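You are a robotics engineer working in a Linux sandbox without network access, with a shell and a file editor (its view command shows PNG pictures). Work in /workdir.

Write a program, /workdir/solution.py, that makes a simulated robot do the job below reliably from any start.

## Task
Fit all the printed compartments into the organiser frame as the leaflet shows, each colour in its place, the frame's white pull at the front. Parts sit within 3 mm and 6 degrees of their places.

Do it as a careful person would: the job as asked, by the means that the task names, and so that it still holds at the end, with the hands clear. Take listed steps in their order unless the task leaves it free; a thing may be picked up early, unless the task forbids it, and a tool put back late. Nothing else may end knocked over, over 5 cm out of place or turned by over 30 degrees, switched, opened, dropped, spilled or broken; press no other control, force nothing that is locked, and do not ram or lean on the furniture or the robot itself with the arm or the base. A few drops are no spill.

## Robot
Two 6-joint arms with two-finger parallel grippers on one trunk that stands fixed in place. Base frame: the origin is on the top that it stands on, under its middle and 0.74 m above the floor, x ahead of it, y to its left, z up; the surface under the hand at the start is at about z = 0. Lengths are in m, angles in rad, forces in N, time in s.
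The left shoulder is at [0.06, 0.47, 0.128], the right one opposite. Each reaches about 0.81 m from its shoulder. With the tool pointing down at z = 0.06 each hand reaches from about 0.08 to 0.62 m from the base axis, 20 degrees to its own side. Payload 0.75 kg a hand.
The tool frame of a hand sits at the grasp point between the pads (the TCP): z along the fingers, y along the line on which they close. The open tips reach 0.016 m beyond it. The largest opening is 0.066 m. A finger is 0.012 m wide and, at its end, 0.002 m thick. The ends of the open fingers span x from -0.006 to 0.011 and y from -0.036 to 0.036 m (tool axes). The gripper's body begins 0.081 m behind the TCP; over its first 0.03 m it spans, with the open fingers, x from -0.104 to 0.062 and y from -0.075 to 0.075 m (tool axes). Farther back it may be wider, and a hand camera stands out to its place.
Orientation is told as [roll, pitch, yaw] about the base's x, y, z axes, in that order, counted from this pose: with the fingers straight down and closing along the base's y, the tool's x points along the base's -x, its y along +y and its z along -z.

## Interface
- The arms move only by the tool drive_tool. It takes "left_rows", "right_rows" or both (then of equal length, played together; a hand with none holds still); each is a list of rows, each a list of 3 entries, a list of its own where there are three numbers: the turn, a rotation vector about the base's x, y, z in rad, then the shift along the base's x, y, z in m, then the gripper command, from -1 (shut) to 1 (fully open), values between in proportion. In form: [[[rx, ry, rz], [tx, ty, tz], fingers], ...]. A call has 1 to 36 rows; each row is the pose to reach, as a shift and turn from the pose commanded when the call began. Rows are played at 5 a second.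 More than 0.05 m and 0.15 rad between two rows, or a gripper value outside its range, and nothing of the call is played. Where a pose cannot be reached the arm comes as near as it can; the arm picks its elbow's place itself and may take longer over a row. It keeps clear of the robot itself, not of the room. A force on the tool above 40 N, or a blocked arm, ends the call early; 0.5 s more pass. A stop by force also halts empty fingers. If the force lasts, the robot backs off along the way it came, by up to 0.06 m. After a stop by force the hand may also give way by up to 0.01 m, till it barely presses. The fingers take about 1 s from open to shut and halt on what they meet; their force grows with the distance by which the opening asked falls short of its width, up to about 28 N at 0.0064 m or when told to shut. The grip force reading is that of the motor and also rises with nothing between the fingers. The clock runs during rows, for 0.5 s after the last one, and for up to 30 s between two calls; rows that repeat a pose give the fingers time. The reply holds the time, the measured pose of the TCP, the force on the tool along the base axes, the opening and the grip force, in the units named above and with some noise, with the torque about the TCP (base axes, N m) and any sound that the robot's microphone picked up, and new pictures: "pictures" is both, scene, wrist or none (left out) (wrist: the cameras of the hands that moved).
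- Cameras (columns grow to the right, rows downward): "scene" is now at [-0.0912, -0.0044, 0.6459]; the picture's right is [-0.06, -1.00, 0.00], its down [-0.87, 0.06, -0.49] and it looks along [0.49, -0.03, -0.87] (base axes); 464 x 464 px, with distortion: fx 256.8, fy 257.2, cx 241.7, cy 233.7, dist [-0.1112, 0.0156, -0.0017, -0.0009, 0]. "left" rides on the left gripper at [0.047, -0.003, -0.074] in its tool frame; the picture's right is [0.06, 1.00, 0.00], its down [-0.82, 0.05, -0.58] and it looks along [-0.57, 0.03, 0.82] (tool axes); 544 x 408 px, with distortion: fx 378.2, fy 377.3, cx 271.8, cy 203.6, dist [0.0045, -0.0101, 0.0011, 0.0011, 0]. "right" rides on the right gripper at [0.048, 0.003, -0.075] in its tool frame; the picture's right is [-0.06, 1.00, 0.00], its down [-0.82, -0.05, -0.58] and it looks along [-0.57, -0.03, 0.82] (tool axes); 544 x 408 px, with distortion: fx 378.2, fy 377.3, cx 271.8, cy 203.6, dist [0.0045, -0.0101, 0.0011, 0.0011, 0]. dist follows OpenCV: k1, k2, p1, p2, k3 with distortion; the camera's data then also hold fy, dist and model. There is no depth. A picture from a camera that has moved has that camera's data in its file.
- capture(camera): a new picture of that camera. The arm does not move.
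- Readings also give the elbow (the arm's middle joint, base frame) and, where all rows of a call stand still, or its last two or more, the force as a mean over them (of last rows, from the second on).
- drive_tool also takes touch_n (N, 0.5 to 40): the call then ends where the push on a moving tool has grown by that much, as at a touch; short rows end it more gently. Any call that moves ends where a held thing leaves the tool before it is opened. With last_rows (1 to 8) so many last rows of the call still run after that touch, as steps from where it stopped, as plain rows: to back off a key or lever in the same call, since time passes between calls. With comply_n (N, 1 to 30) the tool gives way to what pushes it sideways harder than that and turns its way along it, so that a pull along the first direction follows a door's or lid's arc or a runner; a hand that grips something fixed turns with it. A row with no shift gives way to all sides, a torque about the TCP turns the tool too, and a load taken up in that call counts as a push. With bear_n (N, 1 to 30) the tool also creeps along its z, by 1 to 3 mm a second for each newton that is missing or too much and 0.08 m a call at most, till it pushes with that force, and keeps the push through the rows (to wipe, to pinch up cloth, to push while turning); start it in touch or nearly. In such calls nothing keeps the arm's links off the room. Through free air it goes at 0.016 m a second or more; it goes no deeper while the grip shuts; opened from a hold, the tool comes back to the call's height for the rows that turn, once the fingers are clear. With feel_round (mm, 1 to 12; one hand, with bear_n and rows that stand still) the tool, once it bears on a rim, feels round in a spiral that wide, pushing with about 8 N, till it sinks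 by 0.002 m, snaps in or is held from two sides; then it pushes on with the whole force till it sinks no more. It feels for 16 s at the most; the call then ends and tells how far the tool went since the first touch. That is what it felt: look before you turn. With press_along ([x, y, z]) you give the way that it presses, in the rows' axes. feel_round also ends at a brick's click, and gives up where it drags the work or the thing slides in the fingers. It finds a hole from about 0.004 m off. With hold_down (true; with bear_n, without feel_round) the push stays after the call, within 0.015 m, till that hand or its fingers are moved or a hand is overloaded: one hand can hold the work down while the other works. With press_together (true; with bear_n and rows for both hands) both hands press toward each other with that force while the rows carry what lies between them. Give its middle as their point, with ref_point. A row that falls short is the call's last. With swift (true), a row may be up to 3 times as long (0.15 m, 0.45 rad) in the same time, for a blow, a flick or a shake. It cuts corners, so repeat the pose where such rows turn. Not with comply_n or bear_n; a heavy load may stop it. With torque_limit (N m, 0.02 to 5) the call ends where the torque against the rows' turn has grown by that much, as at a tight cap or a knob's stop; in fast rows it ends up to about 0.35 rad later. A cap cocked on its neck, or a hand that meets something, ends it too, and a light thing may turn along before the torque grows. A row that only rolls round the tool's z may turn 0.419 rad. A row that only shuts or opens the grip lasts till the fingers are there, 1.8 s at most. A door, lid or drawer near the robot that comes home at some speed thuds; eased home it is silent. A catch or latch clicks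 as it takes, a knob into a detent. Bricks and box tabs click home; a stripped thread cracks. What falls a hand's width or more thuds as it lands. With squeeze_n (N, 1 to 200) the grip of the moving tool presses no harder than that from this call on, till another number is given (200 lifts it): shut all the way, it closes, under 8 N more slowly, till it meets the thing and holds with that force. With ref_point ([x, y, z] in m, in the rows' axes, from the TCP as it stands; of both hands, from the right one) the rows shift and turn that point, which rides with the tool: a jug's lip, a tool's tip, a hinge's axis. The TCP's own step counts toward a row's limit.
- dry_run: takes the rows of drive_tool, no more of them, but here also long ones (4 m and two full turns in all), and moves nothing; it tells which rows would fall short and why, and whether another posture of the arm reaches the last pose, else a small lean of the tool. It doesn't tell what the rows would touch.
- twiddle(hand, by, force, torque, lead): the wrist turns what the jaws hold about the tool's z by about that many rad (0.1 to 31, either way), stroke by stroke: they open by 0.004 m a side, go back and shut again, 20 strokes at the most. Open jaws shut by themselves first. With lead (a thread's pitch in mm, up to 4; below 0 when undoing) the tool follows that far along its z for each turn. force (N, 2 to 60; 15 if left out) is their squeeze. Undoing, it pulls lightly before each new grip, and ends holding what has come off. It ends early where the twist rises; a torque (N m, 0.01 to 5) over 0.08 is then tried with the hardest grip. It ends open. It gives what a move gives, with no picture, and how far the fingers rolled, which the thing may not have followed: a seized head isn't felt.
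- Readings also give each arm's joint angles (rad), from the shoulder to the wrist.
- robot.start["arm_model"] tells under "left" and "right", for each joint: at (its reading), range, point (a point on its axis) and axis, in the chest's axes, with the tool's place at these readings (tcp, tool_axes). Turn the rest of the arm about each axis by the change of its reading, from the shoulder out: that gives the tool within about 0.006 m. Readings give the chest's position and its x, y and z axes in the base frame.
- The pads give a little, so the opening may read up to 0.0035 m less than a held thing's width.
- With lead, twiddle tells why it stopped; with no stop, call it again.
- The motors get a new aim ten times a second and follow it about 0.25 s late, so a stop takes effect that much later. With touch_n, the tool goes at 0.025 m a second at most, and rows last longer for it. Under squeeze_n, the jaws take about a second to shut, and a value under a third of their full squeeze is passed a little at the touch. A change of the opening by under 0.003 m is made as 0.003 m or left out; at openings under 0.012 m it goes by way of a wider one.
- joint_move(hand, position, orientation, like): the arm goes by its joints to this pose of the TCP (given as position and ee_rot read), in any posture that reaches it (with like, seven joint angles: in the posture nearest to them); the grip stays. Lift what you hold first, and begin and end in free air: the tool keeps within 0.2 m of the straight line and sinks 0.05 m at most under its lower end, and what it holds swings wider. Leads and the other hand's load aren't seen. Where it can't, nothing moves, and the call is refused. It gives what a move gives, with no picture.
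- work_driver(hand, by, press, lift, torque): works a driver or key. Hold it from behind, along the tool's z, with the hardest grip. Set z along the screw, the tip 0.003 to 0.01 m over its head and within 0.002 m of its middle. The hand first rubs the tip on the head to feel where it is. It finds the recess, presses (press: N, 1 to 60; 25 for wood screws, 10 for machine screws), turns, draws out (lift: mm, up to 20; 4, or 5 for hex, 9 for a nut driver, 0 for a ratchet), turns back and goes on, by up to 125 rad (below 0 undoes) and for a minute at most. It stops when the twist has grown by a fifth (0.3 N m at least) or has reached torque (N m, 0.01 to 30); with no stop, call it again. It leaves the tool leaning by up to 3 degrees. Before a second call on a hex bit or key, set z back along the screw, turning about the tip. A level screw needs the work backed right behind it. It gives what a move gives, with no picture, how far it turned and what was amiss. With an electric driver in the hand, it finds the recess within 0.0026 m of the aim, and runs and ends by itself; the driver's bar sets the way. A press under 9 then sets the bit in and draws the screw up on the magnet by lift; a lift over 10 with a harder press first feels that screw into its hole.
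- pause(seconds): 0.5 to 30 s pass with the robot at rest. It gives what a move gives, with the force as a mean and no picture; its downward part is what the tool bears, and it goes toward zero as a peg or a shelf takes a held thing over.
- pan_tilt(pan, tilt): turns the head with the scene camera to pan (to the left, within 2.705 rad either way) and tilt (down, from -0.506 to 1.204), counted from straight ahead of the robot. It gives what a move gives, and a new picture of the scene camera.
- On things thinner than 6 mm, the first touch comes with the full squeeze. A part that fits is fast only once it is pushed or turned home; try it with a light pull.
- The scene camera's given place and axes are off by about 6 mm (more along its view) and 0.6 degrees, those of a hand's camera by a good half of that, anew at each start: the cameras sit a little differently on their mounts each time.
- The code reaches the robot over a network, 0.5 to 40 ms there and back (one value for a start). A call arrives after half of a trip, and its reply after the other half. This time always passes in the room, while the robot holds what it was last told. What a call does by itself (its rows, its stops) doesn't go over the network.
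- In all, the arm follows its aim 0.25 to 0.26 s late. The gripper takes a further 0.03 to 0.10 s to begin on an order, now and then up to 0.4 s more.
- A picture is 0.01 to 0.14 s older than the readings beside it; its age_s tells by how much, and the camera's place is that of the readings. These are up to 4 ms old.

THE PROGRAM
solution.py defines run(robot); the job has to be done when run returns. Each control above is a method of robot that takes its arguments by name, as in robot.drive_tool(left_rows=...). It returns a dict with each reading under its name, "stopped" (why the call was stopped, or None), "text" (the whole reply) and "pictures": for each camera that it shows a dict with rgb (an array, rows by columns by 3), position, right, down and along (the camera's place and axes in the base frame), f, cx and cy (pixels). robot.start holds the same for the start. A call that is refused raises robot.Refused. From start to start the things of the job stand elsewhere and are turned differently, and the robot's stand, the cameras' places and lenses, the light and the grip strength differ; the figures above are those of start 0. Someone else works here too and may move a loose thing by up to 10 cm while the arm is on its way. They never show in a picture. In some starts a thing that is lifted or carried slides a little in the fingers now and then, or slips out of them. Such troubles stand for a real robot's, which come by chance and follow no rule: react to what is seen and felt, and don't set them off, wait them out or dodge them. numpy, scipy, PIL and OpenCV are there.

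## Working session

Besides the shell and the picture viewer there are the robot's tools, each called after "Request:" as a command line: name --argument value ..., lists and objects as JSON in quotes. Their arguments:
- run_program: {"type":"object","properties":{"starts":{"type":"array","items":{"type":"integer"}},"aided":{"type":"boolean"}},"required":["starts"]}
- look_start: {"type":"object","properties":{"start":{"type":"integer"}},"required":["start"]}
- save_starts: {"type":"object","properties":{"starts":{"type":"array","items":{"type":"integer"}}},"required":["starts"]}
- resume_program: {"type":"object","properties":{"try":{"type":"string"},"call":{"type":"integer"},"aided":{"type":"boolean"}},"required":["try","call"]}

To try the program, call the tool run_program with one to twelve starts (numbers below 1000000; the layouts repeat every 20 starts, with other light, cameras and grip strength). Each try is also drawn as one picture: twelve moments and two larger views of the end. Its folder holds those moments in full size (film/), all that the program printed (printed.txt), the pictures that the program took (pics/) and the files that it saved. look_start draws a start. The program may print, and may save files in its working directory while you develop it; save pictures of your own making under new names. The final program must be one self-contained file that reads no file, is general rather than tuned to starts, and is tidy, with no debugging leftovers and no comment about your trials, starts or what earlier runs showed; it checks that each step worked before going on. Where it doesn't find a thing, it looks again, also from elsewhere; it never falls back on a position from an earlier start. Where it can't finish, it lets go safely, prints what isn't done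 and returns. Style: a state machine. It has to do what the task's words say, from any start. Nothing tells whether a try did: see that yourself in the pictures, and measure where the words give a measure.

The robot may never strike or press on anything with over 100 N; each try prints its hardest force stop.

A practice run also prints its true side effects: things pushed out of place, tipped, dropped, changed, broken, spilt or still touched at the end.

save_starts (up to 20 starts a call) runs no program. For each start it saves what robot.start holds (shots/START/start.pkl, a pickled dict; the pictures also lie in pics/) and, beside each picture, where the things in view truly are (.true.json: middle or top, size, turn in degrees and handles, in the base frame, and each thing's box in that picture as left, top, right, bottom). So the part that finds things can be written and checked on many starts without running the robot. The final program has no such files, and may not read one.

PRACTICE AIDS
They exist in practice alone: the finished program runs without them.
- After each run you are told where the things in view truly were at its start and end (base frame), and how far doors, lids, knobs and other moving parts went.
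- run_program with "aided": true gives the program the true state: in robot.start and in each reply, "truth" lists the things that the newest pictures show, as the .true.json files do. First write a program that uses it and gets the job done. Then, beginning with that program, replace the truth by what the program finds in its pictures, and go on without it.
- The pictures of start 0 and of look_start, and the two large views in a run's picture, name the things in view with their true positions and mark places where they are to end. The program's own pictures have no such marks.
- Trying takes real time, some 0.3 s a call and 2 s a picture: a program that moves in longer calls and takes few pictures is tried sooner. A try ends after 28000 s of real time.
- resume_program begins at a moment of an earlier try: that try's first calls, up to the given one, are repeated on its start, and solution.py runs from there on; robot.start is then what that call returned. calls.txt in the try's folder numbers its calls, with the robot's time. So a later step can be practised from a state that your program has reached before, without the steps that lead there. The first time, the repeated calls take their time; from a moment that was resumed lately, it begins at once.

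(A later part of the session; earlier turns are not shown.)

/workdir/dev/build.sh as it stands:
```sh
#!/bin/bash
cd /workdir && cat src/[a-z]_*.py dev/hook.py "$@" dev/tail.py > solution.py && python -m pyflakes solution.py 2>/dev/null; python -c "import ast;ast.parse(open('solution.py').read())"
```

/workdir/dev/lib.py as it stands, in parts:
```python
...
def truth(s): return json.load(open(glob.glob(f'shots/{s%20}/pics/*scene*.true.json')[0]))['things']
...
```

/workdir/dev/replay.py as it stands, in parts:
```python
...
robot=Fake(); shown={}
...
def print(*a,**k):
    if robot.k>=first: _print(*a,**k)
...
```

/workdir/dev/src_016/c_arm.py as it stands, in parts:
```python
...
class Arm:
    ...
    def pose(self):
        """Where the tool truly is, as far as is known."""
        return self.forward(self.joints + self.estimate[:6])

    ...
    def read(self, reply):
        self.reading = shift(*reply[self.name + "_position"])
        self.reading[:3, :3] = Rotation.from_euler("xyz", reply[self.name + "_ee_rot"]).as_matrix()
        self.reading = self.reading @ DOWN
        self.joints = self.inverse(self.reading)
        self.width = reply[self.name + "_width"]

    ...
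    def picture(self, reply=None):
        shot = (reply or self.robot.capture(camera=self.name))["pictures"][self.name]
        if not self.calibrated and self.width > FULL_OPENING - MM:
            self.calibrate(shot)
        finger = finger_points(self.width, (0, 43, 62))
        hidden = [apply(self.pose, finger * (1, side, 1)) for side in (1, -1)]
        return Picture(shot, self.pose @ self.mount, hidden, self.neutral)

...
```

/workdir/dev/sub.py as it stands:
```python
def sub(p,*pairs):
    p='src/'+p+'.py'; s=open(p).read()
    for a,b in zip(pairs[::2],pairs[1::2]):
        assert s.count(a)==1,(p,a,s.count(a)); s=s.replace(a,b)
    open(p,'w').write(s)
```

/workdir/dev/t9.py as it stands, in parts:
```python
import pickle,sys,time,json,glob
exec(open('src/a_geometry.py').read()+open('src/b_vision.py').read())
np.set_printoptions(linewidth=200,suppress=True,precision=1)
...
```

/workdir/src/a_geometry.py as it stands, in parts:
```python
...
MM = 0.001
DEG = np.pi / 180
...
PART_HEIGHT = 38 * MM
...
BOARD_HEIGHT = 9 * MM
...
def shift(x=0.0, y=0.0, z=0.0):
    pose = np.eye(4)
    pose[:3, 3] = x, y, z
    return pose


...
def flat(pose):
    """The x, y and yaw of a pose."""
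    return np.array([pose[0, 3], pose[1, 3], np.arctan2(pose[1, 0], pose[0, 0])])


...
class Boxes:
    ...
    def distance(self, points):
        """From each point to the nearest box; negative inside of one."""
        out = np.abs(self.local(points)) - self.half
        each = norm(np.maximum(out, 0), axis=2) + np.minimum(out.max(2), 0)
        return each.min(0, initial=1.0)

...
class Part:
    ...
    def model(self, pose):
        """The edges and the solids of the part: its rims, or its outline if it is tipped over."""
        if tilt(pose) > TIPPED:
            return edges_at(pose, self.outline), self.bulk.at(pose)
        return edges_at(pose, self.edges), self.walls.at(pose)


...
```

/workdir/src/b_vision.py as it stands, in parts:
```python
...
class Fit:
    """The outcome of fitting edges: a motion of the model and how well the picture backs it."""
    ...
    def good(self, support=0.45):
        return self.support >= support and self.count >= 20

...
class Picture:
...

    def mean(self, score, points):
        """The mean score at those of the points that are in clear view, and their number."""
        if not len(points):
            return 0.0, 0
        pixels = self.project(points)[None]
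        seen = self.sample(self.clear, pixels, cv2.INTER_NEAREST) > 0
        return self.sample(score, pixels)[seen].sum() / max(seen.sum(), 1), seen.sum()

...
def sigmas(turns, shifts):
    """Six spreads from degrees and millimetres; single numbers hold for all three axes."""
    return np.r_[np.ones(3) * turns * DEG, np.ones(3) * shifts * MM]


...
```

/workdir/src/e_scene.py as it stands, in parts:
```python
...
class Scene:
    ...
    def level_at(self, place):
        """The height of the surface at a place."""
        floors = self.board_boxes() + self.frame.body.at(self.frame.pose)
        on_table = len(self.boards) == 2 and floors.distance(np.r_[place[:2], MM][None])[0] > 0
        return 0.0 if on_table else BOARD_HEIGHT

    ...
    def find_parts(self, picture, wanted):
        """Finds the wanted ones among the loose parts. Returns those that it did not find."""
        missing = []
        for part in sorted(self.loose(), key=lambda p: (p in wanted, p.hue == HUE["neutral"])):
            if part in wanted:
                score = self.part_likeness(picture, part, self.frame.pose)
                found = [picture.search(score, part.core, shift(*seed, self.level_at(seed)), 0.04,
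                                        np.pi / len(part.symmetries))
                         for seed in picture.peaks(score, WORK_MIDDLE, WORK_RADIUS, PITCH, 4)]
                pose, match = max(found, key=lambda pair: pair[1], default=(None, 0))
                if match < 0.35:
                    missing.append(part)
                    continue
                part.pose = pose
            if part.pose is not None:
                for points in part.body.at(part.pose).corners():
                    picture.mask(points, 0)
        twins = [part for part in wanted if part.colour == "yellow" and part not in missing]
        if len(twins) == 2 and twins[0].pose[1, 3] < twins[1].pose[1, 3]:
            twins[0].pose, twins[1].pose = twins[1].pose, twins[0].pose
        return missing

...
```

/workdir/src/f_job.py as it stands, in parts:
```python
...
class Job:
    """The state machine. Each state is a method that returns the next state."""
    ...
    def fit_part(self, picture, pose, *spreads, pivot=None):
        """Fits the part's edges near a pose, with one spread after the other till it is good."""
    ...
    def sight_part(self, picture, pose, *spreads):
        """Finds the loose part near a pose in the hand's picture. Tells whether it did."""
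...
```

```bash
cd /workdir && cat src/f_job.py
```

```text
# --------------------------------------------------------------------------------------- job

PARK = (0.27, 0.46, 0.2)
TRAVEL_HEIGHT = 0.10  # of an empty hand
HEAD_POSES = ((0.0, 1.0), (0.25, 0.9), (-0.25, 0.9), (0.0, 1.15))
HOVER_LEVEL = 44 * MM  # of the part above its seat
RIM_LEVEL = 28 * MM  # at which it bears lightly on a neighbour's rim
ENTRY_LEVEL = 25 * MM
RIM_SWEEP = 8 * MM
SEAT_TOLERANCE = 2.5 * MM
MAX_ATTEMPTS = 7  # for each part
MAX_SLIDES = 8
MAX_SETBACKS = 40


def corner_miss(part, offset):
    """The farthest that a corner of the part is off its seat, sideways and upwards."""
    miss = apply(offset, part.corners) - part.corners
    return norm(miss[:, :2], axis=1).max(), miss[:, 2].max()


def sits_well(part, offset):
    return any(max(corner_miss(part, offset @ symmetry)) < SEAT_TOLERANCE
               for symmetry in part.symmetries)


class Job:
    """The state machine. Each state is a method that returns the next state."""

    def __init__(self, robot):
        self.robot = robot
        self.arms = [Arm(robot, name) for name in ("left", "right")]
        self.scene = Scene()
        self.arm = self.part = self.grasp = None
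        self.held = None  # the pose of the held part in the tool frame
        self.seen = None  # the pose of the part, as the hand last saw it
        self.setbacks = self.slides = self.inspections = 0

    def run(self):
        state = self.survey
        while state:
            try:
                state = state()
            except (Setback, self.robot.Refused) as setback:
                print(f"{state.__name__}: {setback}")
                self.setbacks += 1
                if self.setbacks < MAX_SETBACKS:
                    state = self.survey
                else:
                    state = self.withdraw if self.setbacks < MAX_SETBACKS + 3 else None
        undone = [part.colour for part in self.scene.loose()]
        print("Not fitted: " + ", ".join(undone) if undone else "All compartments are fitted.")

    # Moving about

    def lifted(self, arm, extra=0.0):
        """The way up, till neither the hand nor its load can touch anything."""
        start, way = arm.pose, []
        if self.holding(arm):
            height = CARRY_LEVEL - apply(start @ self.held, self.part.corners)[:, 2].min()
        else:
            back = drawn_back(start, 22 * MM)
            if start[2, 3] < TRAVEL_HEIGHT - 10 * MM and arm.reaches(back, reserve=False):
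                start, way = back, [back]
            height = TRAVEL_HEIGHT - start[2, 3]
        tops = [raised(start, h) for h in np.arange(height + extra, 5 * MM, -10 * MM)]
        return way + [top for top in tops if arm.reaches(top, reserve=False)][:1]

    def park(self, arm, extra=0.0):
        place = shift(*np.multiply(PARK, (1, arm.side, 1)))
        if norm(arm.pose[:3, 3] - place[:3, 3]) > 0.04:
            arm.move(*self.lifted(arm, extra), place @ DOWN)

    def travel(self, arm, *poses, look=False):
        for other in self.arms:
            if other is not arm:
                self.park(other)
        return arm.move(*self.lifted(arm), *poses, look=look)

    def holding(self, arm):
        if arm is not self.arm or self.held is None:
            return False
        if abs(arm.width - self.grasp.span) > min(6 * MM, 0.7 * self.grasp.span):
            self.held = None
        return self.held is not None

    def check_grip(self):
        if not self.holding(self.arm):
            raise Setback(f"the {self.part.colour} part is not between the fingers")

    def let_go(self, arm):
        """Opens the fingers just enough to free whatever they have."""
        arm.set_fingers(min(max(arm.width + RELEASE_GAP, 16 * MM), FULL_OPENING))
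        if arm is self.arm:
            self.held = None

    def clear_hands(self):
        """Parks both arms. Only a part that is well held goes along."""
        for arm in sorted(self.arms, key=lambda arm: arm is not self.arm):
            if arm.opening == 0 and not self.holding(arm):
                self.let_go(arm)
            self.park(arm, extra=50 * MM)

    # Seeing

    def frame_pose(self, arm):
        return arm.offset @ self.scene.frame.pose if arm.frame is None else arm.frame

    def slot_pose(self):
        return self.frame_pose(self.arm) @ self.part.slot @ self.grasp.symmetry

    def sight_frame(self, arm, picture, pose=None, blockers=Boxes()):
        """Finds the frame in a hand's picture, near where it is expected, and learns from it."""
        pose = self.frame_pose(arm) if pose is None else pose
        pivot = shift(*arm.pose[:3, 3])
        for sigma in (sigmas(0.8, 2.5), sigmas(1.5, 6)):
            fit = picture.fit(*self.scene.frame_model(pose), pivot, sigma, blockers)
            seen = fit.motion @ pose
            if fit.good() and self.scene.frame_agrees(picture, seen, blockers):
                if fit.complete():
                    seen = arm.learn(picture, self.scene.frame, seen, 0.0)
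                arm.frame = seen
                return
        raise Setback("the frame is not where it was")

    def overlook_frame(self, arm):
        """Looks at the whole frame with an empty hand. Returns the picture."""
        scene, pose = self.scene, self.frame_pose(arm)
        heading = np.arctan2(*(pose[:2, 3] - arm.shoulder[:2])[::-1])
        heading += (0, 45, -45)[self.setbacks % 3] * DEG
        arm.opening = FULL_OPENING
        picture = self.travel(arm, viewpoint(arm, pose[:3, 3], 0.27, heading, scene.surroundings()),
                              look=True)
        pose, _ = picture.search(scene.frame_likeness(picture), scene.frame.body + scene.contents(),
                                 pose, 60 * MM, 8 * DEG)
        for _ in range(2):
            pose = picture.fit(*scene.frame_model(pose), pose, sigmas(3, (7, 7, 10))).motion @ pose
        self.sight_frame(arm, picture, pose)
        arm.offset = shift(*(arm.frame - scene.frame.pose)[:2, 3])
        arm.neutral = picture.neutral
        return picture

    def fit_part(self, picture, pose, *spreads, pivot=None):
        """Fits the part's edges near a pose, with one spread after the other till it is good."""
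        part = self.part
        pivot = pose @ shift(z=PART_HEIGHT) if pivot is None else pivot
        blockers = self.scene.frame_model(self.frame_pose(self.arm))[1]
        for sigma in spreads:
            fit = picture.fit(*part.model(pose), pivot, sigma, blockers)
            if fit.good(0.6):
                break
        return fit.motion @ pose, fit

    def outline_agrees(self, picture, pose):
        """Whether the part's colour lies where the pose has it, and not a cell farther on."""
        score = self.scene.part_likeness(picture, self.part, self.frame_pose(self.arm))
        best, match = picture.search(score, self.part.core, pose, 55 * MM, 0)
        return match < 0.25 or norm((best - pose)[:2, 3]) < 15 * MM

    def sight_part(self, picture, pose, *spreads):
        """Finds the loose part near a pose in the hand's picture. Tells whether it did."""
        pose, fit = self.fit_part(picture, pose, *spreads)
        if not fit.good(0.6) or not self.outline_agrees(picture, pose):
            return False
        if fit.complete() and tilt(pose) < 6 * DEG and self.frame_gap(pose) > 0:
            pose = self.arm.learn(picture, self.part, pose, self.part.pose[2, 3])
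        self.seen = pose
        return True

    def locate(self, picture, rough):
        """Finds the loose part around a rough pose, standing or else in whatever way it fell."""
        part = self.part
        score = self.scene.part_likeness(picture, part, self.arm.frame)
        pose, match = picture.search(score, part.core, rough, 70 * MM, np.pi / len(part.symmetries))
        if match < 0.25:
            if self.frame_gap(rough) > 0:
                raise Setback(f"the {part.colour} part is not where it was")
            pose = rough
        if self.sight_part(picture, pose, sigmas((1.5, 1.5, 3), (2.5, 2.5, 4)), sigmas(4, 7)):
            return True

        def merit(pose, fit):
            covered = picture.covered(part.core.at(pose)) & (picture.clear > 0)
            return fit.support * fit.count ** 0.15 * max(score[covered].sum(), 0)

        guesses = [picture.search(score, part.core, guess, 35 * MM, np.pi / 4)
                   for guess in fallen_poses(part, pose[:3, 3])]
        poses = [guess for guess, _ in sorted(guesses, key=lambda pair: -pair[1])]
        for count, sigma in ((48, sigmas(7, 7)), (16, sigmas(4, 5)), (4, sigmas(2, 3))):
            fits = [self.fit_part(picture, pose, sigma) for pose in poses[:count]]
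            fits.sort(key=lambda pair: -merit(*pair))
            poses = [pose for pose, _ in fits]
        return fits[0][1].good(0.7) and self.sight_part(picture, poses[0], sigmas(2, 3))

    def frame_gap(self, pose):
        """How far the part at that pose is from the frame's outline; negative within it."""
        outline = apply(pose, self.part.corners) * (1, 1, 0) + (0, 0, FRAME_HEIGHT / 2)
        return self.scene.frame.body.at(self.frame_pose(self.arm)).distance(outline).min()

    def seat_offset(self, picture, pose):
        """Finds the frame beside the part at that pose. Returns the part's pose in its slot."""
        arm = self.arm
        in_hand = inv(arm.pose) @ pose
        self.sight_frame(arm, picture, blockers=self.part.walls.at(pose))
        return inv(arm.frame @ self.part.slot) @ arm.pose @ in_hand

    def sight_held(self, picture):
        """Finds the held part in the hand's picture."""
        self.check_grip()
        tool = self.arm.pose
        pose, fit = self.fit_part(picture, tool @ self.held, sigmas((1, 2, 1), (2, 1, 2)),
                                  sigmas((3, 10, 3), (7, 2, 7)), pivot=tool @ shift(*PAD))
        if not fit.good(0.55):
            raise Setback(f"the {self.part.colour} part has shifted in the fingers")
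        self.held = inv(tool) @ pose

    def sight_slot(self, picture):
        """Finds the held part and the frame. Returns the part's offset from its seat."""
        self.sight_held(picture)
        return inv(self.grasp.symmetry) @ self.seat_offset(picture, self.arm.pose @ self.held)

    def neighbours(self, picture):
        """All that is around the part, placed by the hand's picture where that shows it."""
        arm, scene = self.arm, self.scene
        nudge = (self.seen - arm.offset @ self.part.pose)[:2, 3]
        offset = shift(*nudge * (norm(nudge) < 35 * MM)) @ arm.offset
        boxes = TABLE + scene.tray().at(arm.frame) + (scene.fixtures() + scene.board_boxes()).at(offset)
        for other in scene.others(self.part):
            pose = offset @ other.pose
            if norm((pose - self.seen)[:2, 3]) < 0.15 and other.colour != self.part.colour:
                score = scene.part_likeness(picture, other, arm.frame)
                seen, match = picture.search(score, other.core, pose, 25 * MM, 10 * DEG)
                pose = seen if match > 0.55 else pose
            boxes += other.body.at(pose)
        return boxes

    # Planning

    def over_slot(self, height, aside=(0, 0)):
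        """The tool's pose that has the held part so high above its seat."""
        return self.slot_pose() @ shift(*aside, height) @ inv(self.held)

    def plan(self, arm, pose, obstacles):
        """The arm's best way to take the part from that pose to its slot, or None."""
        frame = self.frame_pose(arm)
        around_slot = self.scene.tray().at(frame) + self.scene.fixtures().at(arm.offset)
        return plan_grasp(arm, self.part, pose, frame, obstacles, around_slot)

    def plan_by_survey(self, pose):
        """The best way to take the part to its slot from a pose in the head camera's view."""
        scene = self.scene
        obstacles = scene.surroundings(self.part) + scene.tray().at(scene.frame.pose)
        grasps = [self.plan(arm, arm.offset @ pose, obstacles.at(arm.offset)) for arm in self.arms]
        return min(filter(None, grasps), key=lambda grasp: grasp.cost, default=None)

    def in_frame(self, part):
        if part.pose is None:
            return False
        return (np.abs(inv(self.scene.frame.pose) @ part.pose)[:2, 3] < FRAME_HALF + 10 * MM).all()

    def frame_astray(self, tolerance):
        """Whether the frame is turned, or that far from the best place that it can slide to."""
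        home = plan_slide(self.scene.frame, self.scene.surroundings())[-1]
        x, y, yaw = flat(inv(home) @ self.scene.frame.pose)
        return np.hypot(x, y) > tolerance or abs(yaw) > 10 * DEG

    def plan_rest(self):
        """A free place for the held part, best one that it can go on from, and the tool's pose."""
        arm, part, scene = self.arm, self.part, self.scene
        obstacles = scene.obstacles(part) + (scene.frame.halo + scene.contents()).at(scene.frame.pose)
        solids = TABLE + (obstacles + scene.board_boxes()).at(arm.offset)
        near = arm.shoulder[:2] + (0.25, -0.12 * arm.side)
        choices = []
        for x, y, yaw in free_places(part, obstacles, scene.board_boxes(), near):
            place = planar(x, y, yaw, scene.level_at((x, y)))
            tool = plan_set_down(arm, part, self.held, arm.offset @ place, solids)
            if tool is not None:
                if self.plan_by_survey(place):
                    return place, tool
                choices.append((place, tool))
            if len(choices) == 20:
                break
        if not choices:
            raise Setback(f"there is no room to set the {part.colour} part down")
        return choices[0]

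    # States

    def survey(self):
        """Parks both arms and finds everything with the head camera."""
        scene = self.scene
        self.clear_hands()
        for arm in self.arms:
            arm.frame = None
            if not arm.calibrated and not self.holding(arm):
                arm.set_fingers(FULL_OPENING)
                arm.picture()
        hidden = [points for arm in self.arms for points in arm.outlines()]
        wanted = [scene.frame] + scene.loose()
        if self.holding(self.arm):
            hidden.append(apply(self.arm.pose @ self.held, self.part.corners))
            wanted.remove(self.part)
        for pan, nod in HEAD_POSES:
            shot = self.robot.pan_tilt(pan=pan, tilt=nod)["pictures"]["scene"]
            wanted = scene.update(Picture(shot, camera_pose(shot), hidden, scene.neutral), wanted)
            if not wanted:
                break
        if scene.frame in wanted:
            raise Setback("the frame is not in sight")
        return self.set_down if self.holding(self.arm) else self.choose

    def choose(self):
        """Picks the next part in the leaflet's order, and the arm for it."""
        scene = self.scene
        waiting = [part for part in scene.loose() if part.attempts < MAX_ATTEMPTS]
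        if not waiting or any(self.in_frame(part) for part in scene.loose() if part not in waiting):
            return self.inspect
        self.part = part = next(filter(self.in_frame, waiting), waiting[0])
        if part.pose is None:
            part.attempts += 1
            raise Setback(f"the {part.colour} part is not in sight")
        self.grasp = self.plan_by_survey(part.pose)
        if self.slides < MAX_SLIDES and not self.in_frame(part):
            if self.frame_astray(60 * MM if self.grasp and scene.seated() else 22 * MM):
                return self.slide_frame
        part.attempts += 1
        self.arm = self.grasp.arm if self.grasp else self.arms[int(part.pose[1, 3] < 0)]
        if part.attempts in (3, 5) and abs(part.pose[1, 3]) < 0.1:
            self.arm = next(arm for arm in self.arms if arm is not self.arm)
        if self.arm.frame is None:
            self.overlook_frame(self.arm)
        return self.approach

    def slide_frame(self):
        """Pinches the frame's wall and slides it within reach of both arms, pull to the front."""
        scene = self.scene
        self.slides += 1
        way = plan_slide(scene.frame, scene.surroundings())
        arm, grip, count = plan_pinch(self.arms, way, scene.contents() + scene.frame.pull,
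                                      scene.surroundings())
        if arm is None:
            return self.choose
        self.arm = arm
        self.overlook_frame(arm)
        arm.opening = PINCH_OPENING
        self.sight_frame(arm, self.travel(arm, raised(arm.frame @ grip, 70 * MM), look=True))
        self.sight_frame(arm, arm.move(raised(arm.frame @ grip, 35 * MM), look=True))
        pinch = arm.frame @ grip
        arm.move(pinch, stride=10 * MM, free=False)
        if (arm.pose - pinch)[2, 3] > 7 * MM:
            raise Setback("the fingers did not get down over the frame's wall")
        arm.set_fingers(0.0)
        if not 2 * MM < arm.width < 9 * MM:
            raise Setback("the fingers missed the frame's wall")
        bias = planar(*flat(pinch @ inv(grip))) @ inv(way[0])
        arm.move(*(bias @ place @ grip for place in way[1:count]), free=False)
        arm.set_fingers(PINCH_OPENING)
        return self.survey

    def approach(self):
        """Looks at the part from above, from other sides if need be, and settles the grasp."""
        arm, part = self.arm, self.part
        rough = arm.offset @ part.pose
        heading = flat(rough @ self.grasp.grip @ DOWN)[2] if self.grasp else 0.0
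        arm.opening, ups = FULL_OPENING, []
        for swing in np.array([0, 1, 2, -1]) * np.pi / 2 + (part.attempts - 1) * 0.7:
            view = viewpoint(arm, (rough @ shift(z=PART_HEIGHT))[:3, 3], 0.2, heading + swing,
                             self.scene.surroundings())
            picture = self.travel(arm, view, look=True)
            if self.locate(picture, rough):
                if tilt(self.seen) < TIPPED or any(up @ self.seen[:3, 2] > 0.97 for up in ups):
                    break
                ups.append(self.seen[:3, 2])  # how a part lies is told by two views that agree
        else:
            raise Setback(f"the {part.colour} part is not where it was")
        if norm((self.seen - arm.frame @ part.slot)[:3, 3]) < 15 * MM:
            in_hand = inv(arm.pose) @ self.seen
            if sits_well(part, self.seat_offset(picture, self.seen)):
                part.seated = True
                return self.choose
            self.seen = arm.pose @ in_hand
        obstacles = self.neighbours(picture)
        in_turn = part is next(p for p in self.scene.loose() if p is part or p.attempts < MAX_ATTEMPTS)
        self.grasp = (in_turn and self.plan(arm, self.seen, obstacles)
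                      or plan_rescue(arm, part, self.seen, obstacles))
        if not self.grasp:
            raise Setback(f"the {arm.name} hand finds no grip on the {part.colour} part")
        return self.grip

    def grip(self):
        """Goes down around the part and shuts the fingers."""
        arm, part, grip = self.arm, self.part, self.grasp.grip
        arm.opening = self.grasp.opening
        above = drawn_back(self.seen @ grip, GRIP_DEPTH + 17 * MM)
        picture = arm.move(raised(above, 25 * MM), above, look=True)
        if not self.sight_part(picture, self.seen, sigmas(1.5, 3), sigmas(3, 6)):
            raise Setback(f"the {part.colour} part is not where it was")
        goal = self.seen @ grip
        if norm((inv(goal) @ arm.pose)[:2, 3]) > 2.5 * MM:
            arm.move(drawn_back(goal, GRIP_DEPTH + 7 * MM), stride=10 * MM)
        arm.move(goal, stride=10 * MM, free=False)
        if (inv(goal) @ arm.pose)[2, 3] < -6 * MM:
            raise Setback(f"the fingers did not get down around the {part.colour} part")
        arm.set_fingers(0.0)
        miss = to_twist(inv(goal) @ arm.pose) * (0, 1, 0, 1, 0, 1)
        self.held = inv(grip @ from_twist(miss))
        self.check_grip()
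        return self.set_down if self.grasp.symmetry is None else self.carry

    def carry(self):
        """Takes the part over its place."""
        self.part.pose = self.scene.frame.pose @ self.part.slot
        self.sight_slot(self.travel(self.arm, self.over_slot(CARRY_LEVEL - FRAME_FLOOR), look=True))
        return self.insert

    def insert(self):
        """Lines the part up just above its neighbours' rims and brings it in between them."""
        arm, part = self.arm, self.part
        slot, neighbours = part.slot @ self.grasp.symmetry, self.scene.contents()
        best, drift = entry_aim(part, slot, neighbours), np.zeros(2)

        def entered(*way, aim):
            goal = self.over_slot(ENTRY_LEVEL, aim)
            arm.move(*way, goal, stride=2 * MM if way else 6 * MM, free=False)
            return (arm.pose - goal)[2, 3] < 4.5 * MM

        for attempt in range(6):
            aim = best + 0.3 * MM * attempt * turn(2, 2.4 * attempt)[:2, 0]
            for _ in range(3):
                offset = self.sight_slot(arm.ease(self.over_slot(HOVER_LEVEL, aim - drift)))
                landing = shift(*(drift + best - aim)) @ offset
                if (corner_miss(part, landing)[0] < 3.5 * MM
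                        and entry_gap(part, slot @ landing, neighbours) > 0.2 * MM):
                    break
            if entered(aim=aim - drift):
                return self.lower
            caught = self.sight_slot(arm.picture())[:2, 3]
            for sweep in (-RIM_SWEEP, RIM_SWEEP):
                beyond = np.where(best, 3 * best, sweep * np.sign(caught))
                if entered(self.over_slot(RIM_LEVEL, beyond), aim=best):
                    return self.lower
            drift += 0.6 * (caught - aim)
            arm.move(self.over_slot(HOVER_LEVEL, best), stride=10 * MM, free=False)
        raise Setback(f"the {part.colour} part catches on a rim")

    def lower(self):
        """Lowers the part onto its seat, or as far as the fingers can go."""
        arm, part = self.arm, self.part
        stop = release_height(self.slot_pose(), inv(self.held), self.scene.tray().at(arm.frame))
        drift = np.zeros(2)
        for _ in range(4 if stop < np.inf else 0):
            goal = self.over_slot(stop or -3 * MM, -drift)
            offset = self.sight_slot(arm.move(goal, stride=6 * MM, free=False, look=True))
            if corner_miss(part, offset)[0] < 2.5 * MM and offset[2, 3] < stop + 5 * MM:
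                return self.release
            drift += 0.7 * offset[:2, 3]
            arm.move(self.over_slot(stop + 7 * MM, -drift), stride=6 * MM, free=False)
        raise Setback(f"the {part.colour} part does not go into its place")

    def release(self):
        """Lets go, rises and checks that the part has sunk into its seat."""
        arm, part = self.arm, self.part
        self.let_go(arm)
        picture = arm.move(*self.lifted(arm) or [arm.pose], stride=15 * MM, look=True)
        pose, fit = self.fit_part(picture, self.slot_pose(), sigmas(1.5, 3))
        part.seated = (fit.good(0.55) and self.outline_agrees(picture, pose)
                       and sits_well(part, self.seat_offset(picture, pose)))
        return self.choose

    def set_down(self):
        """Stands the held part on a free spot, from where it can be taken anew."""
        arm, part = self.arm, self.part
        lift = self.lifted(arm)
        if lift:
            self.sight_held(arm.move(*lift, stride=15 * MM, look=True))
        part.pose, tool = self.plan_rest()
        self.travel(arm, raised(tool, CARRY_LEVEL - FRAME_FLOOR))
        arm.move(raised(tool, 20 * MM))
        arm.move(raised(tool, -4 * MM), stride=8 * MM, free=False)
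        self.let_go(arm)
        return self.survey

    def inspect(self):
        """Looks over the filled frame, and sends the parts that it doubts to a closer look."""
        seated = self.scene.seated()
        if not seated or self.inspections:
            return self.withdraw
        self.inspections += 1
        arm = self.arm
        picture = self.overlook_frame(arm)
        for part in seated:
            self.part, part.seated = part, False
            slot = arm.frame @ part.slot
            pose, fit = self.fit_part(picture, slot, sigmas(1, 1.5))
            hidden = fit.count == 0
            part.seated = hidden or fit.support > 0.45 and sits_well(part, inv(slot) @ pose)
            part.pose = self.scene.frame.pose @ part.slot
        return self.choose

    def withdraw(self):
        """Lets go of all and takes the hands clear."""
        if self.holding(self.arm):
            arm = self.arm
            lowest = apply(arm.pose @ self.held, self.part.corners)[:, 2].min()
            arm.move(raised(arm.pose, -lowest), stride=10 * MM, free=False)
            self.let_go(arm)
        self.clear_hands()


def run(robot):
    Job(robot).run()
```

```bash
cd /workdir && for f in dev/hook.py dev/hook_drop.py dev/hook_rep.py dev/tail.py dev/replay.py dev/lib.py dev/sub.py; do echo "#### $f"; cat $f; done; ls runs | tail -30
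```

```text
#### dev/hook.py


# ---- DEV HOOKS
def _state(name):
    f = getattr(Job, name)
    def g(self, *a, **k):
        k0 = len(self.robot.log)
        try:
            r = f(self, *a, **k)
        except Setback as e:
            raise Setback(f"@{len(self.robot.log)-1} {str(e)[:60]}")
        n = len(self.robot.log) - k0
        if name == "release" and not self.part.seated: print("unseated", self.part.colour, k0)
        if name == "approach" and (r == self.choose or self.grasp.symmetry is None or tilt(self.seen) > .1):
            print("appr", k0, self.part.colour, "seated" if r == self.choose else ("rescue%.0f" % (self.grasp.span*1000) if self.grasp.symmetry is None else "direct"), "tilt %.0f" % (tilt(self.seen)/DEG))
        if name == "inspect" and r == self.choose and self.scene.loose(): print("doubt", k0, [p.colour for p in self.scene.loose()])
        if name == "insert": _N.append(n)
        if name == "withdraw": print("ins", *_N)
        return r
    g.__name__ = name; setattr(Job, name, g)
_N = []
for _n in "survey choose slide_frame approach grip carry insert lower release set_down inspect withdraw".split(): _state(_n)
#### dev/hook_drop.py

_carry = Job.carry
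def carry(self):
    arm, part = self.arm, self.part
    rng = np.random.default_rng(int(abs(self.robot.start["left_position"][0]) * 1e5) + 31 * self.scene.parts.index(part))
    if not hasattr(part, "dropped") and rng.random() < DROP_P:
        part.dropped = True
        part.pose = self.scene.frame.pose @ part.slot
        goal = self.over_slot(CARRY_LEVEL - FRAME_FLOOR); up = self.lifted(arm)[-1]
        way = list(arm.between(arm.solve(up), arm.solve(goal), 20)); k = rng.integers(2, 20)
        arm.move(up, arm.forward(way[k] + arm.estimate[:6]))
        arm.set_fingers(50 * MM)
        self.held = None
        raise Setback(f"@{len(self.robot.log)-1} DROP {part.colour} {k}")
    return _carry(self)
Job.carry = carry
DROP_P = 0.4
#### dev/hook_rep.py

_ins = Job.insert
_mv = Arm.move
_T = []
def move(a, *p, **k):
    r = _mv(a, *p, **k)
    f = sys._getframe(1).f_code.co_name
    if f == "entered": _T.append(("s" if len(p) > 1 else "d") + ("+" if (a.pose - p[-1])[2, 3] < 4.5 * MM else "-"))
    if f == "ease": _T.append(".")
    return r
import sys
Arm.move = move
def insert(self):
    if self.part.colour != "yellow": return _ins(self)
    out = []
    for k in range(6):
        _T.clear(); f0 = self.arm.frame
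        r = _ins(self)
        if k < 5:
            self.arm.move(self.over_slot(50 * MM), stride=8 * MM, free=False)
            self.sight_slot(self.arm.move(self.over_slot(72 * MM, (0.004 * (k - 2), 0.004 * (k % 2))), look=True))
        out.append("".join(_T) + "(%.0f)" % (norm((self.arm.frame - f0)[:2, 3]) / MM))
    print(self.arm.name, *out)
    return r
Job.insert = insert
#### dev/tail.py


# ---- DEV LOGGING
import pickle as _pickle, traceback as _tb, time as _time
class _Logged:
    def __init__(self, robot):
        self._r = robot; self.start = robot.start; self.Refused = robot.Refused; self.log = [("start", {}, self._pack(robot.start))]
    def _pack(self, rep):
        rep = dict(rep)
        rep["pictures"] = {k: {**v, "rgb": cv2.imencode(".png", v["rgb"])[1]} for k, v in (rep.get("pictures") or {}).items()}
        return rep
    def __getattr__(self, name):
        def call(**kw):
            rep = getattr(self._r, name)(**kw)
            self.log.append((name, kw, self._pack(rep)))
            return rep
        return call
_run = run
def run(robot):
    r = _Logged(robot); t = _time.time()
    try:
        _run(r)
    except Exception:
        print(_tb.format_exc())
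    finally:
        _pickle.dump(r.log, open("log.pkl", "wb"))
        print("real %.0f s" % (_time.time() - t))
#### dev/replay.py
# usage: replay.py RUN [last_call] [calls to draw, comma separated]
exec(open('dev/lib.py').read())
run_name=sys.argv[1]; last=int(sys.argv[2]) if len(sys.argv)>2 else 10**6
draw=[int(x) for x in sys.argv[3].split(',')] if len(sys.argv)>3 and sys.argv[3] else []
first=int(sys.argv[4]) if len(sys.argv)>4 else 0
L=load(run_name)
import os
for h in ['hook']+os.environ.get('HOOK','').split(): exec(open(f'dev/{h}.py').read())
class End(Exception): pass
class Fake:
    class Refused(Exception): pass
    def __init__(s): s.start=L[0][2]; s.k=0
    log=property(lambda s: range(s.k+1))
    def __getattr__(s,name):
        def call(**kw):
            s.k+=1
            if s.k>=len(L) or s.k>last: raise End('end')
            n,k0,r=L[s.k]
            if n!=name or {k for k in kw if 'rows' in k}!={k for k in k0 if 'rows' in k} or kw.get('pictures')!=k0.get('pictures'): raise End(f'diverged at {s.k}: {name} vs {n}')
            return r
        return call
robot=Fake(); shown={}
_fit=Picture.fit; _search=Picture.search; _move=Arm.move; _print=print
def print(*a,**k):
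    if robot.k>=first: _print(*a,**k)
def canvas(p):
    if robot.k not in shown:
        im=(255*(p.shot['rgb']/255.)**.8*(.65+.35*p.clear[...,None])).astype('u1'); z=816/im.shape[1]
        im=cv2.resize(im,None,fx=z,fy=z,interpolation=cv2.INTER_CUBIC); cv2.putText(im,str(robot.k),(5,25),0,.9,(255,0,0),2); shown[robot.k]=im
    return shown[robot.k],816/p.clear.shape[1]
def fit(p,edges,solids,pivot,sigma,blockers=Boxes(),**kw):
    f=_fit(p,edges,solids,pivot,sigma,blockers,**kw)
    if sys._getframe(2).f_code.co_name in('<listcomp>','locate'): return f
    print(f'   [{robot.k}] fit {sys._getframe(1).f_code.co_name} n{len(edges)} sup {f.support:.2f} cnt {f.count:.0f}',to_twist(inv(pivot)@f.motion@pivot)/sigmas(1,1),'spread %.2f %.2f'%((f.spread[:3]/DEG).max(),(f.spread[3:]/MM).max()))
    if robot.k in draw:
        im,z=canvas(p); seen=p.visible(edges_at(f.motion,edges),solids.at(f.motion)+blockers)
        if len(seen):
            px=p.project(seen[:,:3]); n=(p.project(seen[:,:3]+1e-4*seen[:,3:6])-px)[:,::-1]*(1,-1); n/=norm(n,axis=1)[:,None]
            n*=np.sign(((p.project(seen[:,:3]+1e-4*seen[:,6:9])-px)*n).sum(1))[:,None]
            a,w=p.crossings(seen,px,n,4); ok=w[:,8]*np.exp(-.5*(a[:,8]/.8)**2)>.4
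            for u,o in zip(px,ok): cv2.circle(im,tuple(int(x) for x in np.round((u+.5)*z-.5)),2 if not o else 1,(0,255,0) if o else (255,0,255),-1)
    return f
def search(p,score,body,guess,reach,sweep):
    pose,m=_search(p,score,body,guess,reach,sweep)
    if reach==35*MM or reach==25*MM: return pose,m
    if (p.clear.shape[1]>500 or robot.k in draw) and sys._getframe(1).f_code.co_name!='<listcomp>': print(f'   [{robot.k}] search {m:.2f}',(flat(pose)-flat(guess))/(MM,MM,DEG))
    if robot.k in draw:
        im,z=canvas(p)
        for P in body.at(pose).corners(): cv2.polylines(im,[np.round(p.project(P[[1,3,7,5]])*z).astype('i4')],True,(0,200,255),1)
    return pose,m
def move(a,*poses,**kw):
    r=_move(a,*poses,**kw); e=to_twist(a.pose@inv(poses[-1])); e[3:]=(a.pose-poses[-1])[:3,3]
    print(f'[{robot.k}] {sys._getframe(1).f_code.co_name} {a.name[0]} at',np.round(a.pose[:3,3]*1000),'err',e/sigmas(1,1),'w%.1f'%(a.width*1000)); return r
Picture.fit=fit; Picture.search=search; Arm.move=move
job=Job(robot)
try: job.run()
except End as e: _print(e)
_print([a.estimate[:6]/DEG for a in job.arms],[a.neutral*100 for a in job.arms if a.neutral is not None])
if shown: sheet(shown.values(),'dev/a.png',2)
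#### dev/lib.py
import pickle,sys,time,json,glob,types
def load_src(pat='src/[a-z]_*.py'):
    for f in sorted(glob.glob(pat)): exec(compile(open(f).read(),f,'exec'),globals())
load_src()
np.set_printoptions(linewidth=200,suppress=True,precision=1)
def load(run):
    L=pickle.load(open(f'runs/{run}/log.pkl','rb'))
    for _,_,r in L:
        for v in r['pictures'].values(): v['rgb']=cv2.imdecode(v['rgb'],1)
    return L
def truth(s): return json.load(open(glob.glob(f'shots/{s%20}/pics/*scene*.true.json')[0]))['things']
def sheet(ims,name,cols=3):
    ims=list(ims); H=max(i.shape[0] for i in ims); W=max(i.shape[1] for i in ims)
    ims=[np.pad(i,((0,H-i.shape[0]),(0,W-i.shape[1]),(0,0))) for i in ims]
    while len(ims)%cols: ims.append(ims[0]*0)
    cv2.imwrite(name,np.vstack([np.hstack(ims[i:i+cols]) for i in range(0,len(ims),cols)])[...,::-1])
TRUE_ORDER=[2,1,5,4,10,8,7,6,11,3,9]
def true_scene(s):
    th=truth(s); sc=Scene(); f=th[0]
    sc.frame.pose=planar(*f['centre'][:2],f['yaw']*DEG)@shift(0,.006)
    sc.boards={np.sign(b['centre'][1]):planar(*b['centre'][:2],(b['yaw']+90)*DEG) for b in th if 'board' in b['name']}; sc.ends=f['centre'][1]+np.array([-.69,.69])
    l=([x for x in th if x['name']=='leaflet']+[dict(centre=[f['centre'][0]+.25,f['centre'][1]])])[0]; sc.leaflet=LEAFLET.at(shift(l["centre"][0]-.097,l["centre"][1]))
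    for p,i in zip(sc.parts,TRUE_ORDER):
        p.pose=planar(*th[i]['centre'][:2],th[i]['yaw']*DEG,.009)@shift(*-(p.cells.min(0)+p.cells.max(0))/2)
    return sc
#### dev/sub.py
def sub(p,*pairs):
    p='src/'+p+'.py'; s=open(p).read()
    for a,b in zip(pairs[::2],pairs[1::2]):
        assert s.count(a)==1,(p,a,s.count(a)); s=s.replace(a,b)
    open(p,'w').write(s)
013_start12
013_start13
013_start14
013_start15
013_start5
013_start6
013_start7
013_start8
013_start9
014_start0
015_start22
015_start26
015_start29
015_start30
015_start31
015_start32
015_start35
015_start36
015_start37
015_start39
016_start0
016_start1
016_start2
016_start3
016_start39
016_start4
017_start0
017_start26
017_start39
017_start4
```

```bash
cd /workdir && cat runs/017_start4/printed.txt; HOOK="hook_rep" timeout 550 python dev/replay.py 017_start4 70 64,65 62 2>&1 | tail -40
```

```text
left .d+(0) .d+(1) .d-s-s+(1) ..d+(0) ..d+(0) .d+(1)
lower: @97 the yellow part does not go into its place
left ..d+(0) .d+(0) .d+(1) .d+(0) .d+(1) .d+(0)
right ...d+(0) ..d+(1) .d+(0) ..d+(0) .d+(0) .d+(0)
ins 2 2 2 3 2 2 5 3 3 2 3 2 2 2 2 2 2 2 2 2 4 3 2 3 2 2 3
All compartments are fitted.
real 788 s
[62] lower l at [277.  13.  55.] err [ 0.   0.2 -0.1 -1.8  0.5  0.2] w42.6
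   [62] fit fit_part n220 sup 0.80 cnt 92 [ 0.1 -0.2  0.  -0.  -0.   0. ] spread 0.37 0.09
   [62] fit sight_frame n3144 sup 0.62 cnt 158 [-0.1 -0.2 -0.2 -0.1 -0.  -0.3] spread 0.09 0.11
[64] release l at [276.  13. 100.] err [ 0.1  0.3 -0.1 -0.8  0.2 -0.2] w53.6
   [64] fit fit_part n220 sup 0.83 cnt 108 [0.3 0.1 0.5 0.6 0.3 0.3] spread 0.64 0.20
   [64] search 0.71 [-0.6  0.   1. ]
   [64] fit sight_frame n3144 sup 0.63 cnt 281 [ 0.1  0.2  0.1  0.  -0.3  0.5] spread 0.08 0.16
[65] travel l at [192. 450. 144.] err [-1.7  1.   0.1 -1.8 -2.2 10.9] w65.6
   [65] search 0.95 [ -4.8 -22.5   6. ]
   [65] fit fit_part n132 sup 0.71 cnt 54 [ 0.6  1.  -2.9 -0.9  1.3 -0.7] spread 1.16 0.61
   [65] search 0.95 [ 1.  -1.9  2. ]
[66] grip l at [241. 402.  69.] err [ 0.1 -0.  -0.2  0.4  0.5 -1.1] w65.6
   [66] fit fit_part n132 sup 0.72 cnt 64 [-0.2 -2.3 -0.3  0.7  3.8 -0.4] spread 0.81 0.21
   [66] search 0.87 [-0.3 -1.   0. ]
[67] grip l at [242. 406.  61.] err [ 0.1 -0.   0.2  0.6  0.7  0.8] w65.6
[68] grip l at [241. 406.  39.] err [ 0.2  0.1  0.2 -0.8  0.6 -1. ] w65.6
[70] travel l at [306.  59. 109.] err [  1.    1.   -0.    0.5   1.9 -10.4] w42.6
   [70] fit fit_part n132 sup 0.56 cnt 36 [ 0.4  0.  -0.3  3.9 -0.4  2.8] spread 0.80 0.16
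   [70] fit fit_part n132 sup 0.87 cnt 50 [  0.3   1.4  -0.2   5.7   0.1 -10.6] spread 0.44 0.09
   [70] fit sight_frame n3364 sup 0.66 cnt 303 [-0.4  0.2  0.  -0.7 -1.1 -1.2] spread 0.09 0.17
end
[array([-0.1,  0.2, -0.6,  1.5,  0.2, -1.2]), array([-0.1, -0. , -0.7,  2.1, -2.7,  3.3])] [array([-2.,  0.], dtype=float32), array([-2.8, -3.2], dtype=float32)]
```

```bash
cd /workdir && cat > dev/hook_q.py <<'EOF'
_ap = Job.approach
def approach(self):
    _print("PART", self.robot.k, self.part.colour, self.part.pose[:3,3]*1000, {k:flat(v)/(MM,MM,DEG) for k,v in self.scene.boards.items()})
    return _ap(self)
Job.approach = approach
EOF
HOOK="hook_rep hook_q" timeout 550 python dev/replay.py 017_start4 70 64,65,66 100 2>&1 | tail -40; python - <<'EOF'
exec(open('/workdir/dev/lib.py').read())
for t in truth(4): print(t['name'], np.round(np.array(t['centre'])*1000), t.get('yaw'))
EOF
```

```text
PART 17 teal [ 453.9 -231.1    9. ] {1: array([358.9, 332.8,  -2.3]), -1: array([ 346.4, -248. ,   10. ])}
PART 30 orange [436.  404.1   9. ] {1: array([358.9, 332.8,  -2.3]), -1: array([ 346.4, -248. ,   10. ])}
PART 40 blue [ 338.9 -196.4    9. ] {1: array([358.9, 332.8,  -2.3]), -1: array([ 346.4, -248. ,   10. ])}
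PART 52 red [446.6 250.3   9. ] {1: array([358.9, 332.8,  -2.3]), -1: array([ 346.4, -248. ,   10. ])}
PART 64 yellow [247.  431.9   0. ] {1: array([358.9, 332.8,  -2.3]), -1: array([ 346.4, -248. ,   10. ])}
end
[array([-0.1,  0.2, -0.6,  1.5,  0.2, -1.2]), array([-0.1, -0. , -0.7,  2.1, -2.7,  3.3])] [array([-2.,  0.], dtype=float32), array([-2.8, -3.2], dtype=float32)]
organiser frame [345.  41.  14.] -94.0
corner compartment [426. 376.  28.] -2.0
long compartment [ 444. -238.   28.] -79.0
square compartment [ 222. -193.   28.] -71.0
double compartment [431. 233.  28.] -92.0
double compartment [ 330. -203.   28.] 11.0
double compartment [242. 261.  28.] -2.0
square compartment [324. 237.  28.] -98.0
square compartment [ 238. -282.   28.] -84.0
corner compartment [ 334. -356.   28.] 102.0
square compartment [230. 405.  28.] -27.0
square compartment [336. 334.  28.] 10.0
parts board [ 340. -258.    5.] -79.0
parts board [349. 317.   5.] -92.0
leaflet [627.  31. 133.] -89.0
```

```bash
cd /workdir && cp -r src dev/src_017 && python - <<'EOF'
exec(open('dev/sub.py').read())
sub('e_scene', '''                if match < 0.35:
                    missing.append(part)
                    continue
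                part.pose = pose
''', '''                if match < 0.35:
                    missing.append(part)
                    continue
                part.pose = picture.on_level(pose, self.level_at(pose[:2, 3]))
''',
'''        on_table = len(self.boards) == 2 and floors.distance(np.r_[place[:2], MM][None])[0] > 0
        return 0.0 if on_table else BOARD_HEIGHT''',
'''        gap = floors.distance(np.r_[place[:2], MM][None])[0]
        return 0.0 if len(self.boards) == 2 and gap > 10 * MM else BOARD_HEIGHT''')
sub('b_vision', '''    def mean(self, score, points):''', '''    def on_level(self, pose, level):
        """A part's pose, moved along the line of sight till it is at that level."""
        sight = pose[:3, 3] + (0, 0, PART_HEIGHT / 2) - self.pose[:3, 3]
        return shift(*sight * (level - pose[2, 3]) / sight[2]) @ pose

    def mean(self, score, points):''')
sub('f_job', '''        for sigma in spreads:
            fit = picture.fit(*part.model(pose), pivot, sigma, blockers)
            if fit.good(0.6):
                break
        return fit.motion @ pose, fit
''', '''        fit = Fit(np.eye(4))
        for sigma in spreads:
            wider = picture.fit(*part.model(pose), pivot, sigma, blockers)
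            if not fit.good(0.6) or wider.good(fit.support + 0.05):
                fit = wider
            if fit.good(0.8):
                break
        return fit.motion @ pose, fit
''',
'''            pose = rough
        if self.sight_part(''', '''            pose = rough
        levels = [self.fit_part(picture, picture.on_level(pose, level), sigmas((1.5, 1.5, 3), 3))
                  for level in (0, BOARD_HEIGHT)]
        _print("LEVELS", self.robot.k, part.colour, part.pose[2,3], ["%.2f z %.1f" % (f.support, p[2,3]*1000) for p, f in levels])
        if self.sight_part(''')
EOF
for r in 017_start4:hook_rep 015_start22: ; do HOOK="${r#*:}" timeout 550 python dev/replay.py ${r%:*} 1000 "" 1000 2>&1 | tail -20 & done; wait
```

```text
LEVELS 19 teal 0.009000000000000001 ['0.92 z 8.1', '0.92 z 8.3']
diverged at 23: pan_tilt vs drive_tool
[array([ 0. ,  0.2, -0.6,  3. , -2.2,  1.7]), array([ 0. ,  0. , -0. , -0.6, -0.3,  0. ])] [array([-9.3,  0. ], dtype=float32), array([-10.9,   0.5], dtype=float32)]
LEVELS 18 teal 0.009000000000000001 ['0.83 z 10.2', '0.83 z 10.3']
LEVELS 31 orange 0.009000000000000001 ['0.85 z 7.6', '0.85 z 7.8']
LEVELS 42 blue 0.009000000000000001 ['0.88 z 8.1', '0.88 z 8.4']
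LEVELS 54 red 0.009000000000000001 ['0.85 z 7.4', '0.87 z 7.8']
LEVELS 65 yellow 0.009000000000000001 ['0.71 z -0.7', '0.84 z 7.6']
LEVELS 107 yellow 0.009000000000000001 ['0.87 z 6.8', '0.85 z 7.3']
LEVELS 140 purple 0.009000000000000001 ['0.90 z 8.8', '0.91 z 9.5']
LEVELS 152 green 0.009000000000000001 ['0.72 z 1.6', '0.84 z 7.5']
LEVELS 162 white 0.009000000000000001 ['0.82 z 8.3', '0.82 z 8.8']
LEVELS 172 pink 0.009000000000000001 ['0.78 z 0.1', '0.85 z 8.8']
LEVELS 183 yellow 0.009000000000000001 ['0.74 z 1.0', '0.83 z 8.4']
LEVELS 217 grey 0.009000000000000001 ['0.80 z 9.6', '0.80 z 9.7']
[array([-0.1,  0.6, -1.2,  1.5,  0.5, -1.1]), array([ 0. , -0.5,  0.3,  2. , -3.4,  3.1])] [array([-2.,  0.], dtype=float32), array([-2.8, -3.2], dtype=float32)]
```

```bash
cd /workdir && cat runs/015_start22/printed.txt; timeout 550 python dev/replay.py 015_start22 30 "" 18 2>&1 | tail -30
```

```text
carry: @24 the right arm stopped: stopped in row 7 (right hand): the he
ins 2 2 2 2 2 2 3 2 2 4 3
All compartments are fitted.
real 541 s
[18] travel r at [250. -53. 146.] err [-0.8  0.5 -0.   0.1 -2.7 -8.8] w65.9
   [18] search 0.77 [-9.5 -6.5  0. ]
   [18] fit overlook_frame n2308 sup 0.80 cnt 905 [-0.7 -0.1  0.8 -0.7  3.9 -0.5] spread 0.06 0.09
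   [18] fit overlook_frame n2308 sup 0.80 cnt 905 [-0. -0.  0. -0. -0. -0.] spread 0.06 0.09
   [18] fit sight_frame n2308 sup 0.80 cnt 905 [-0. -0. -0. -0.  0.  0.] spread 0.06 0.16
[19] travel r at [ 483. -291.  143.] err [ 1.2  2.  -0.4 -1.1  2.1  1.1] w65.9
   [19] search 0.75 [0.8 2.2 0. ]
LEVELS 19 teal 0.009000000000000001 ['0.92 z 8.1', '0.92 z 8.3']
   [19] fit fit_part n308 sup 0.92 cnt 202 [ 0.2 -0.3  0.  -0.8 -0.5 -0.8] spread 0.64 0.20
   [19] search 0.77 [0. 0. 0.]
[20] grip r at [ 481. -234.   79.] err [-0.1  0.1  0.7 -1.8  0.1 -0.7] w65.9
   [20] fit fit_part n308 sup 0.97 cnt 155 [ 0.   0.  -0.  -0.4 -0.6  0.2] spread 0.41 0.14
   [20] search 0.63 [0. 0. 0.]
[21] grip r at [ 485. -237.   67.] err [-0.5  0.6 -0.2  1.4 -3.  18. ] w65.9
grip: @21 the fingers did not get down around the teal part
[22] park r at [ 483. -232.   51.] err [   0.3    0.2   92.3  213.   227.9 -149.3] w65.9
diverged at 23: pan_tilt vs drive_tool
[array([ 0. ,  0.2, -0.6,  3. , -2.2,  1.7]), array([ 0. ,  0. , -0. , -0.6, -0.3,  0. ])] [array([-9.3,  0. ], dtype=float32), array([-10.9,   0.5], dtype=float32)]
```

```bash
cd /workdir && python - <<'EOF'
exec(open('dev/sub.py').read())
sub('f_job', '''        _print("LEVELS", self.robot.k, part.colour, part.pose[2,3], ["%.2f z %.1f" % (f.support, p[2,3]*1000) for p, f in levels])
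        if self.sight_part(picture, pose, sigmas((1.5, 1.5, 3), (2.5, 2.5, 4)), sigmas(4, 7)):
''', '''        standing, _ = max(levels, key=lambda pair: pair[1].support)
        if self.sight_part(picture, standing, sigmas(1.5, 2.5), sigmas(4, 7)):
''')
EOF
HOOK="hook_rep" timeout 550 python dev/replay.py 017_start39 1000 "" 1000 2>&1 | tail -5; dev/build.sh dev/hook_drop.py
```

```text
[array([-0.1,  0.4, -0.5,  0.8, -2. , -0.8]), array([ 0.2,  0.4, -0.1, -1.7,  2.1,  2.3])] [array([-16.4,   1.6], dtype=float32), array([-8.3,  0. ], dtype=float32)]
```

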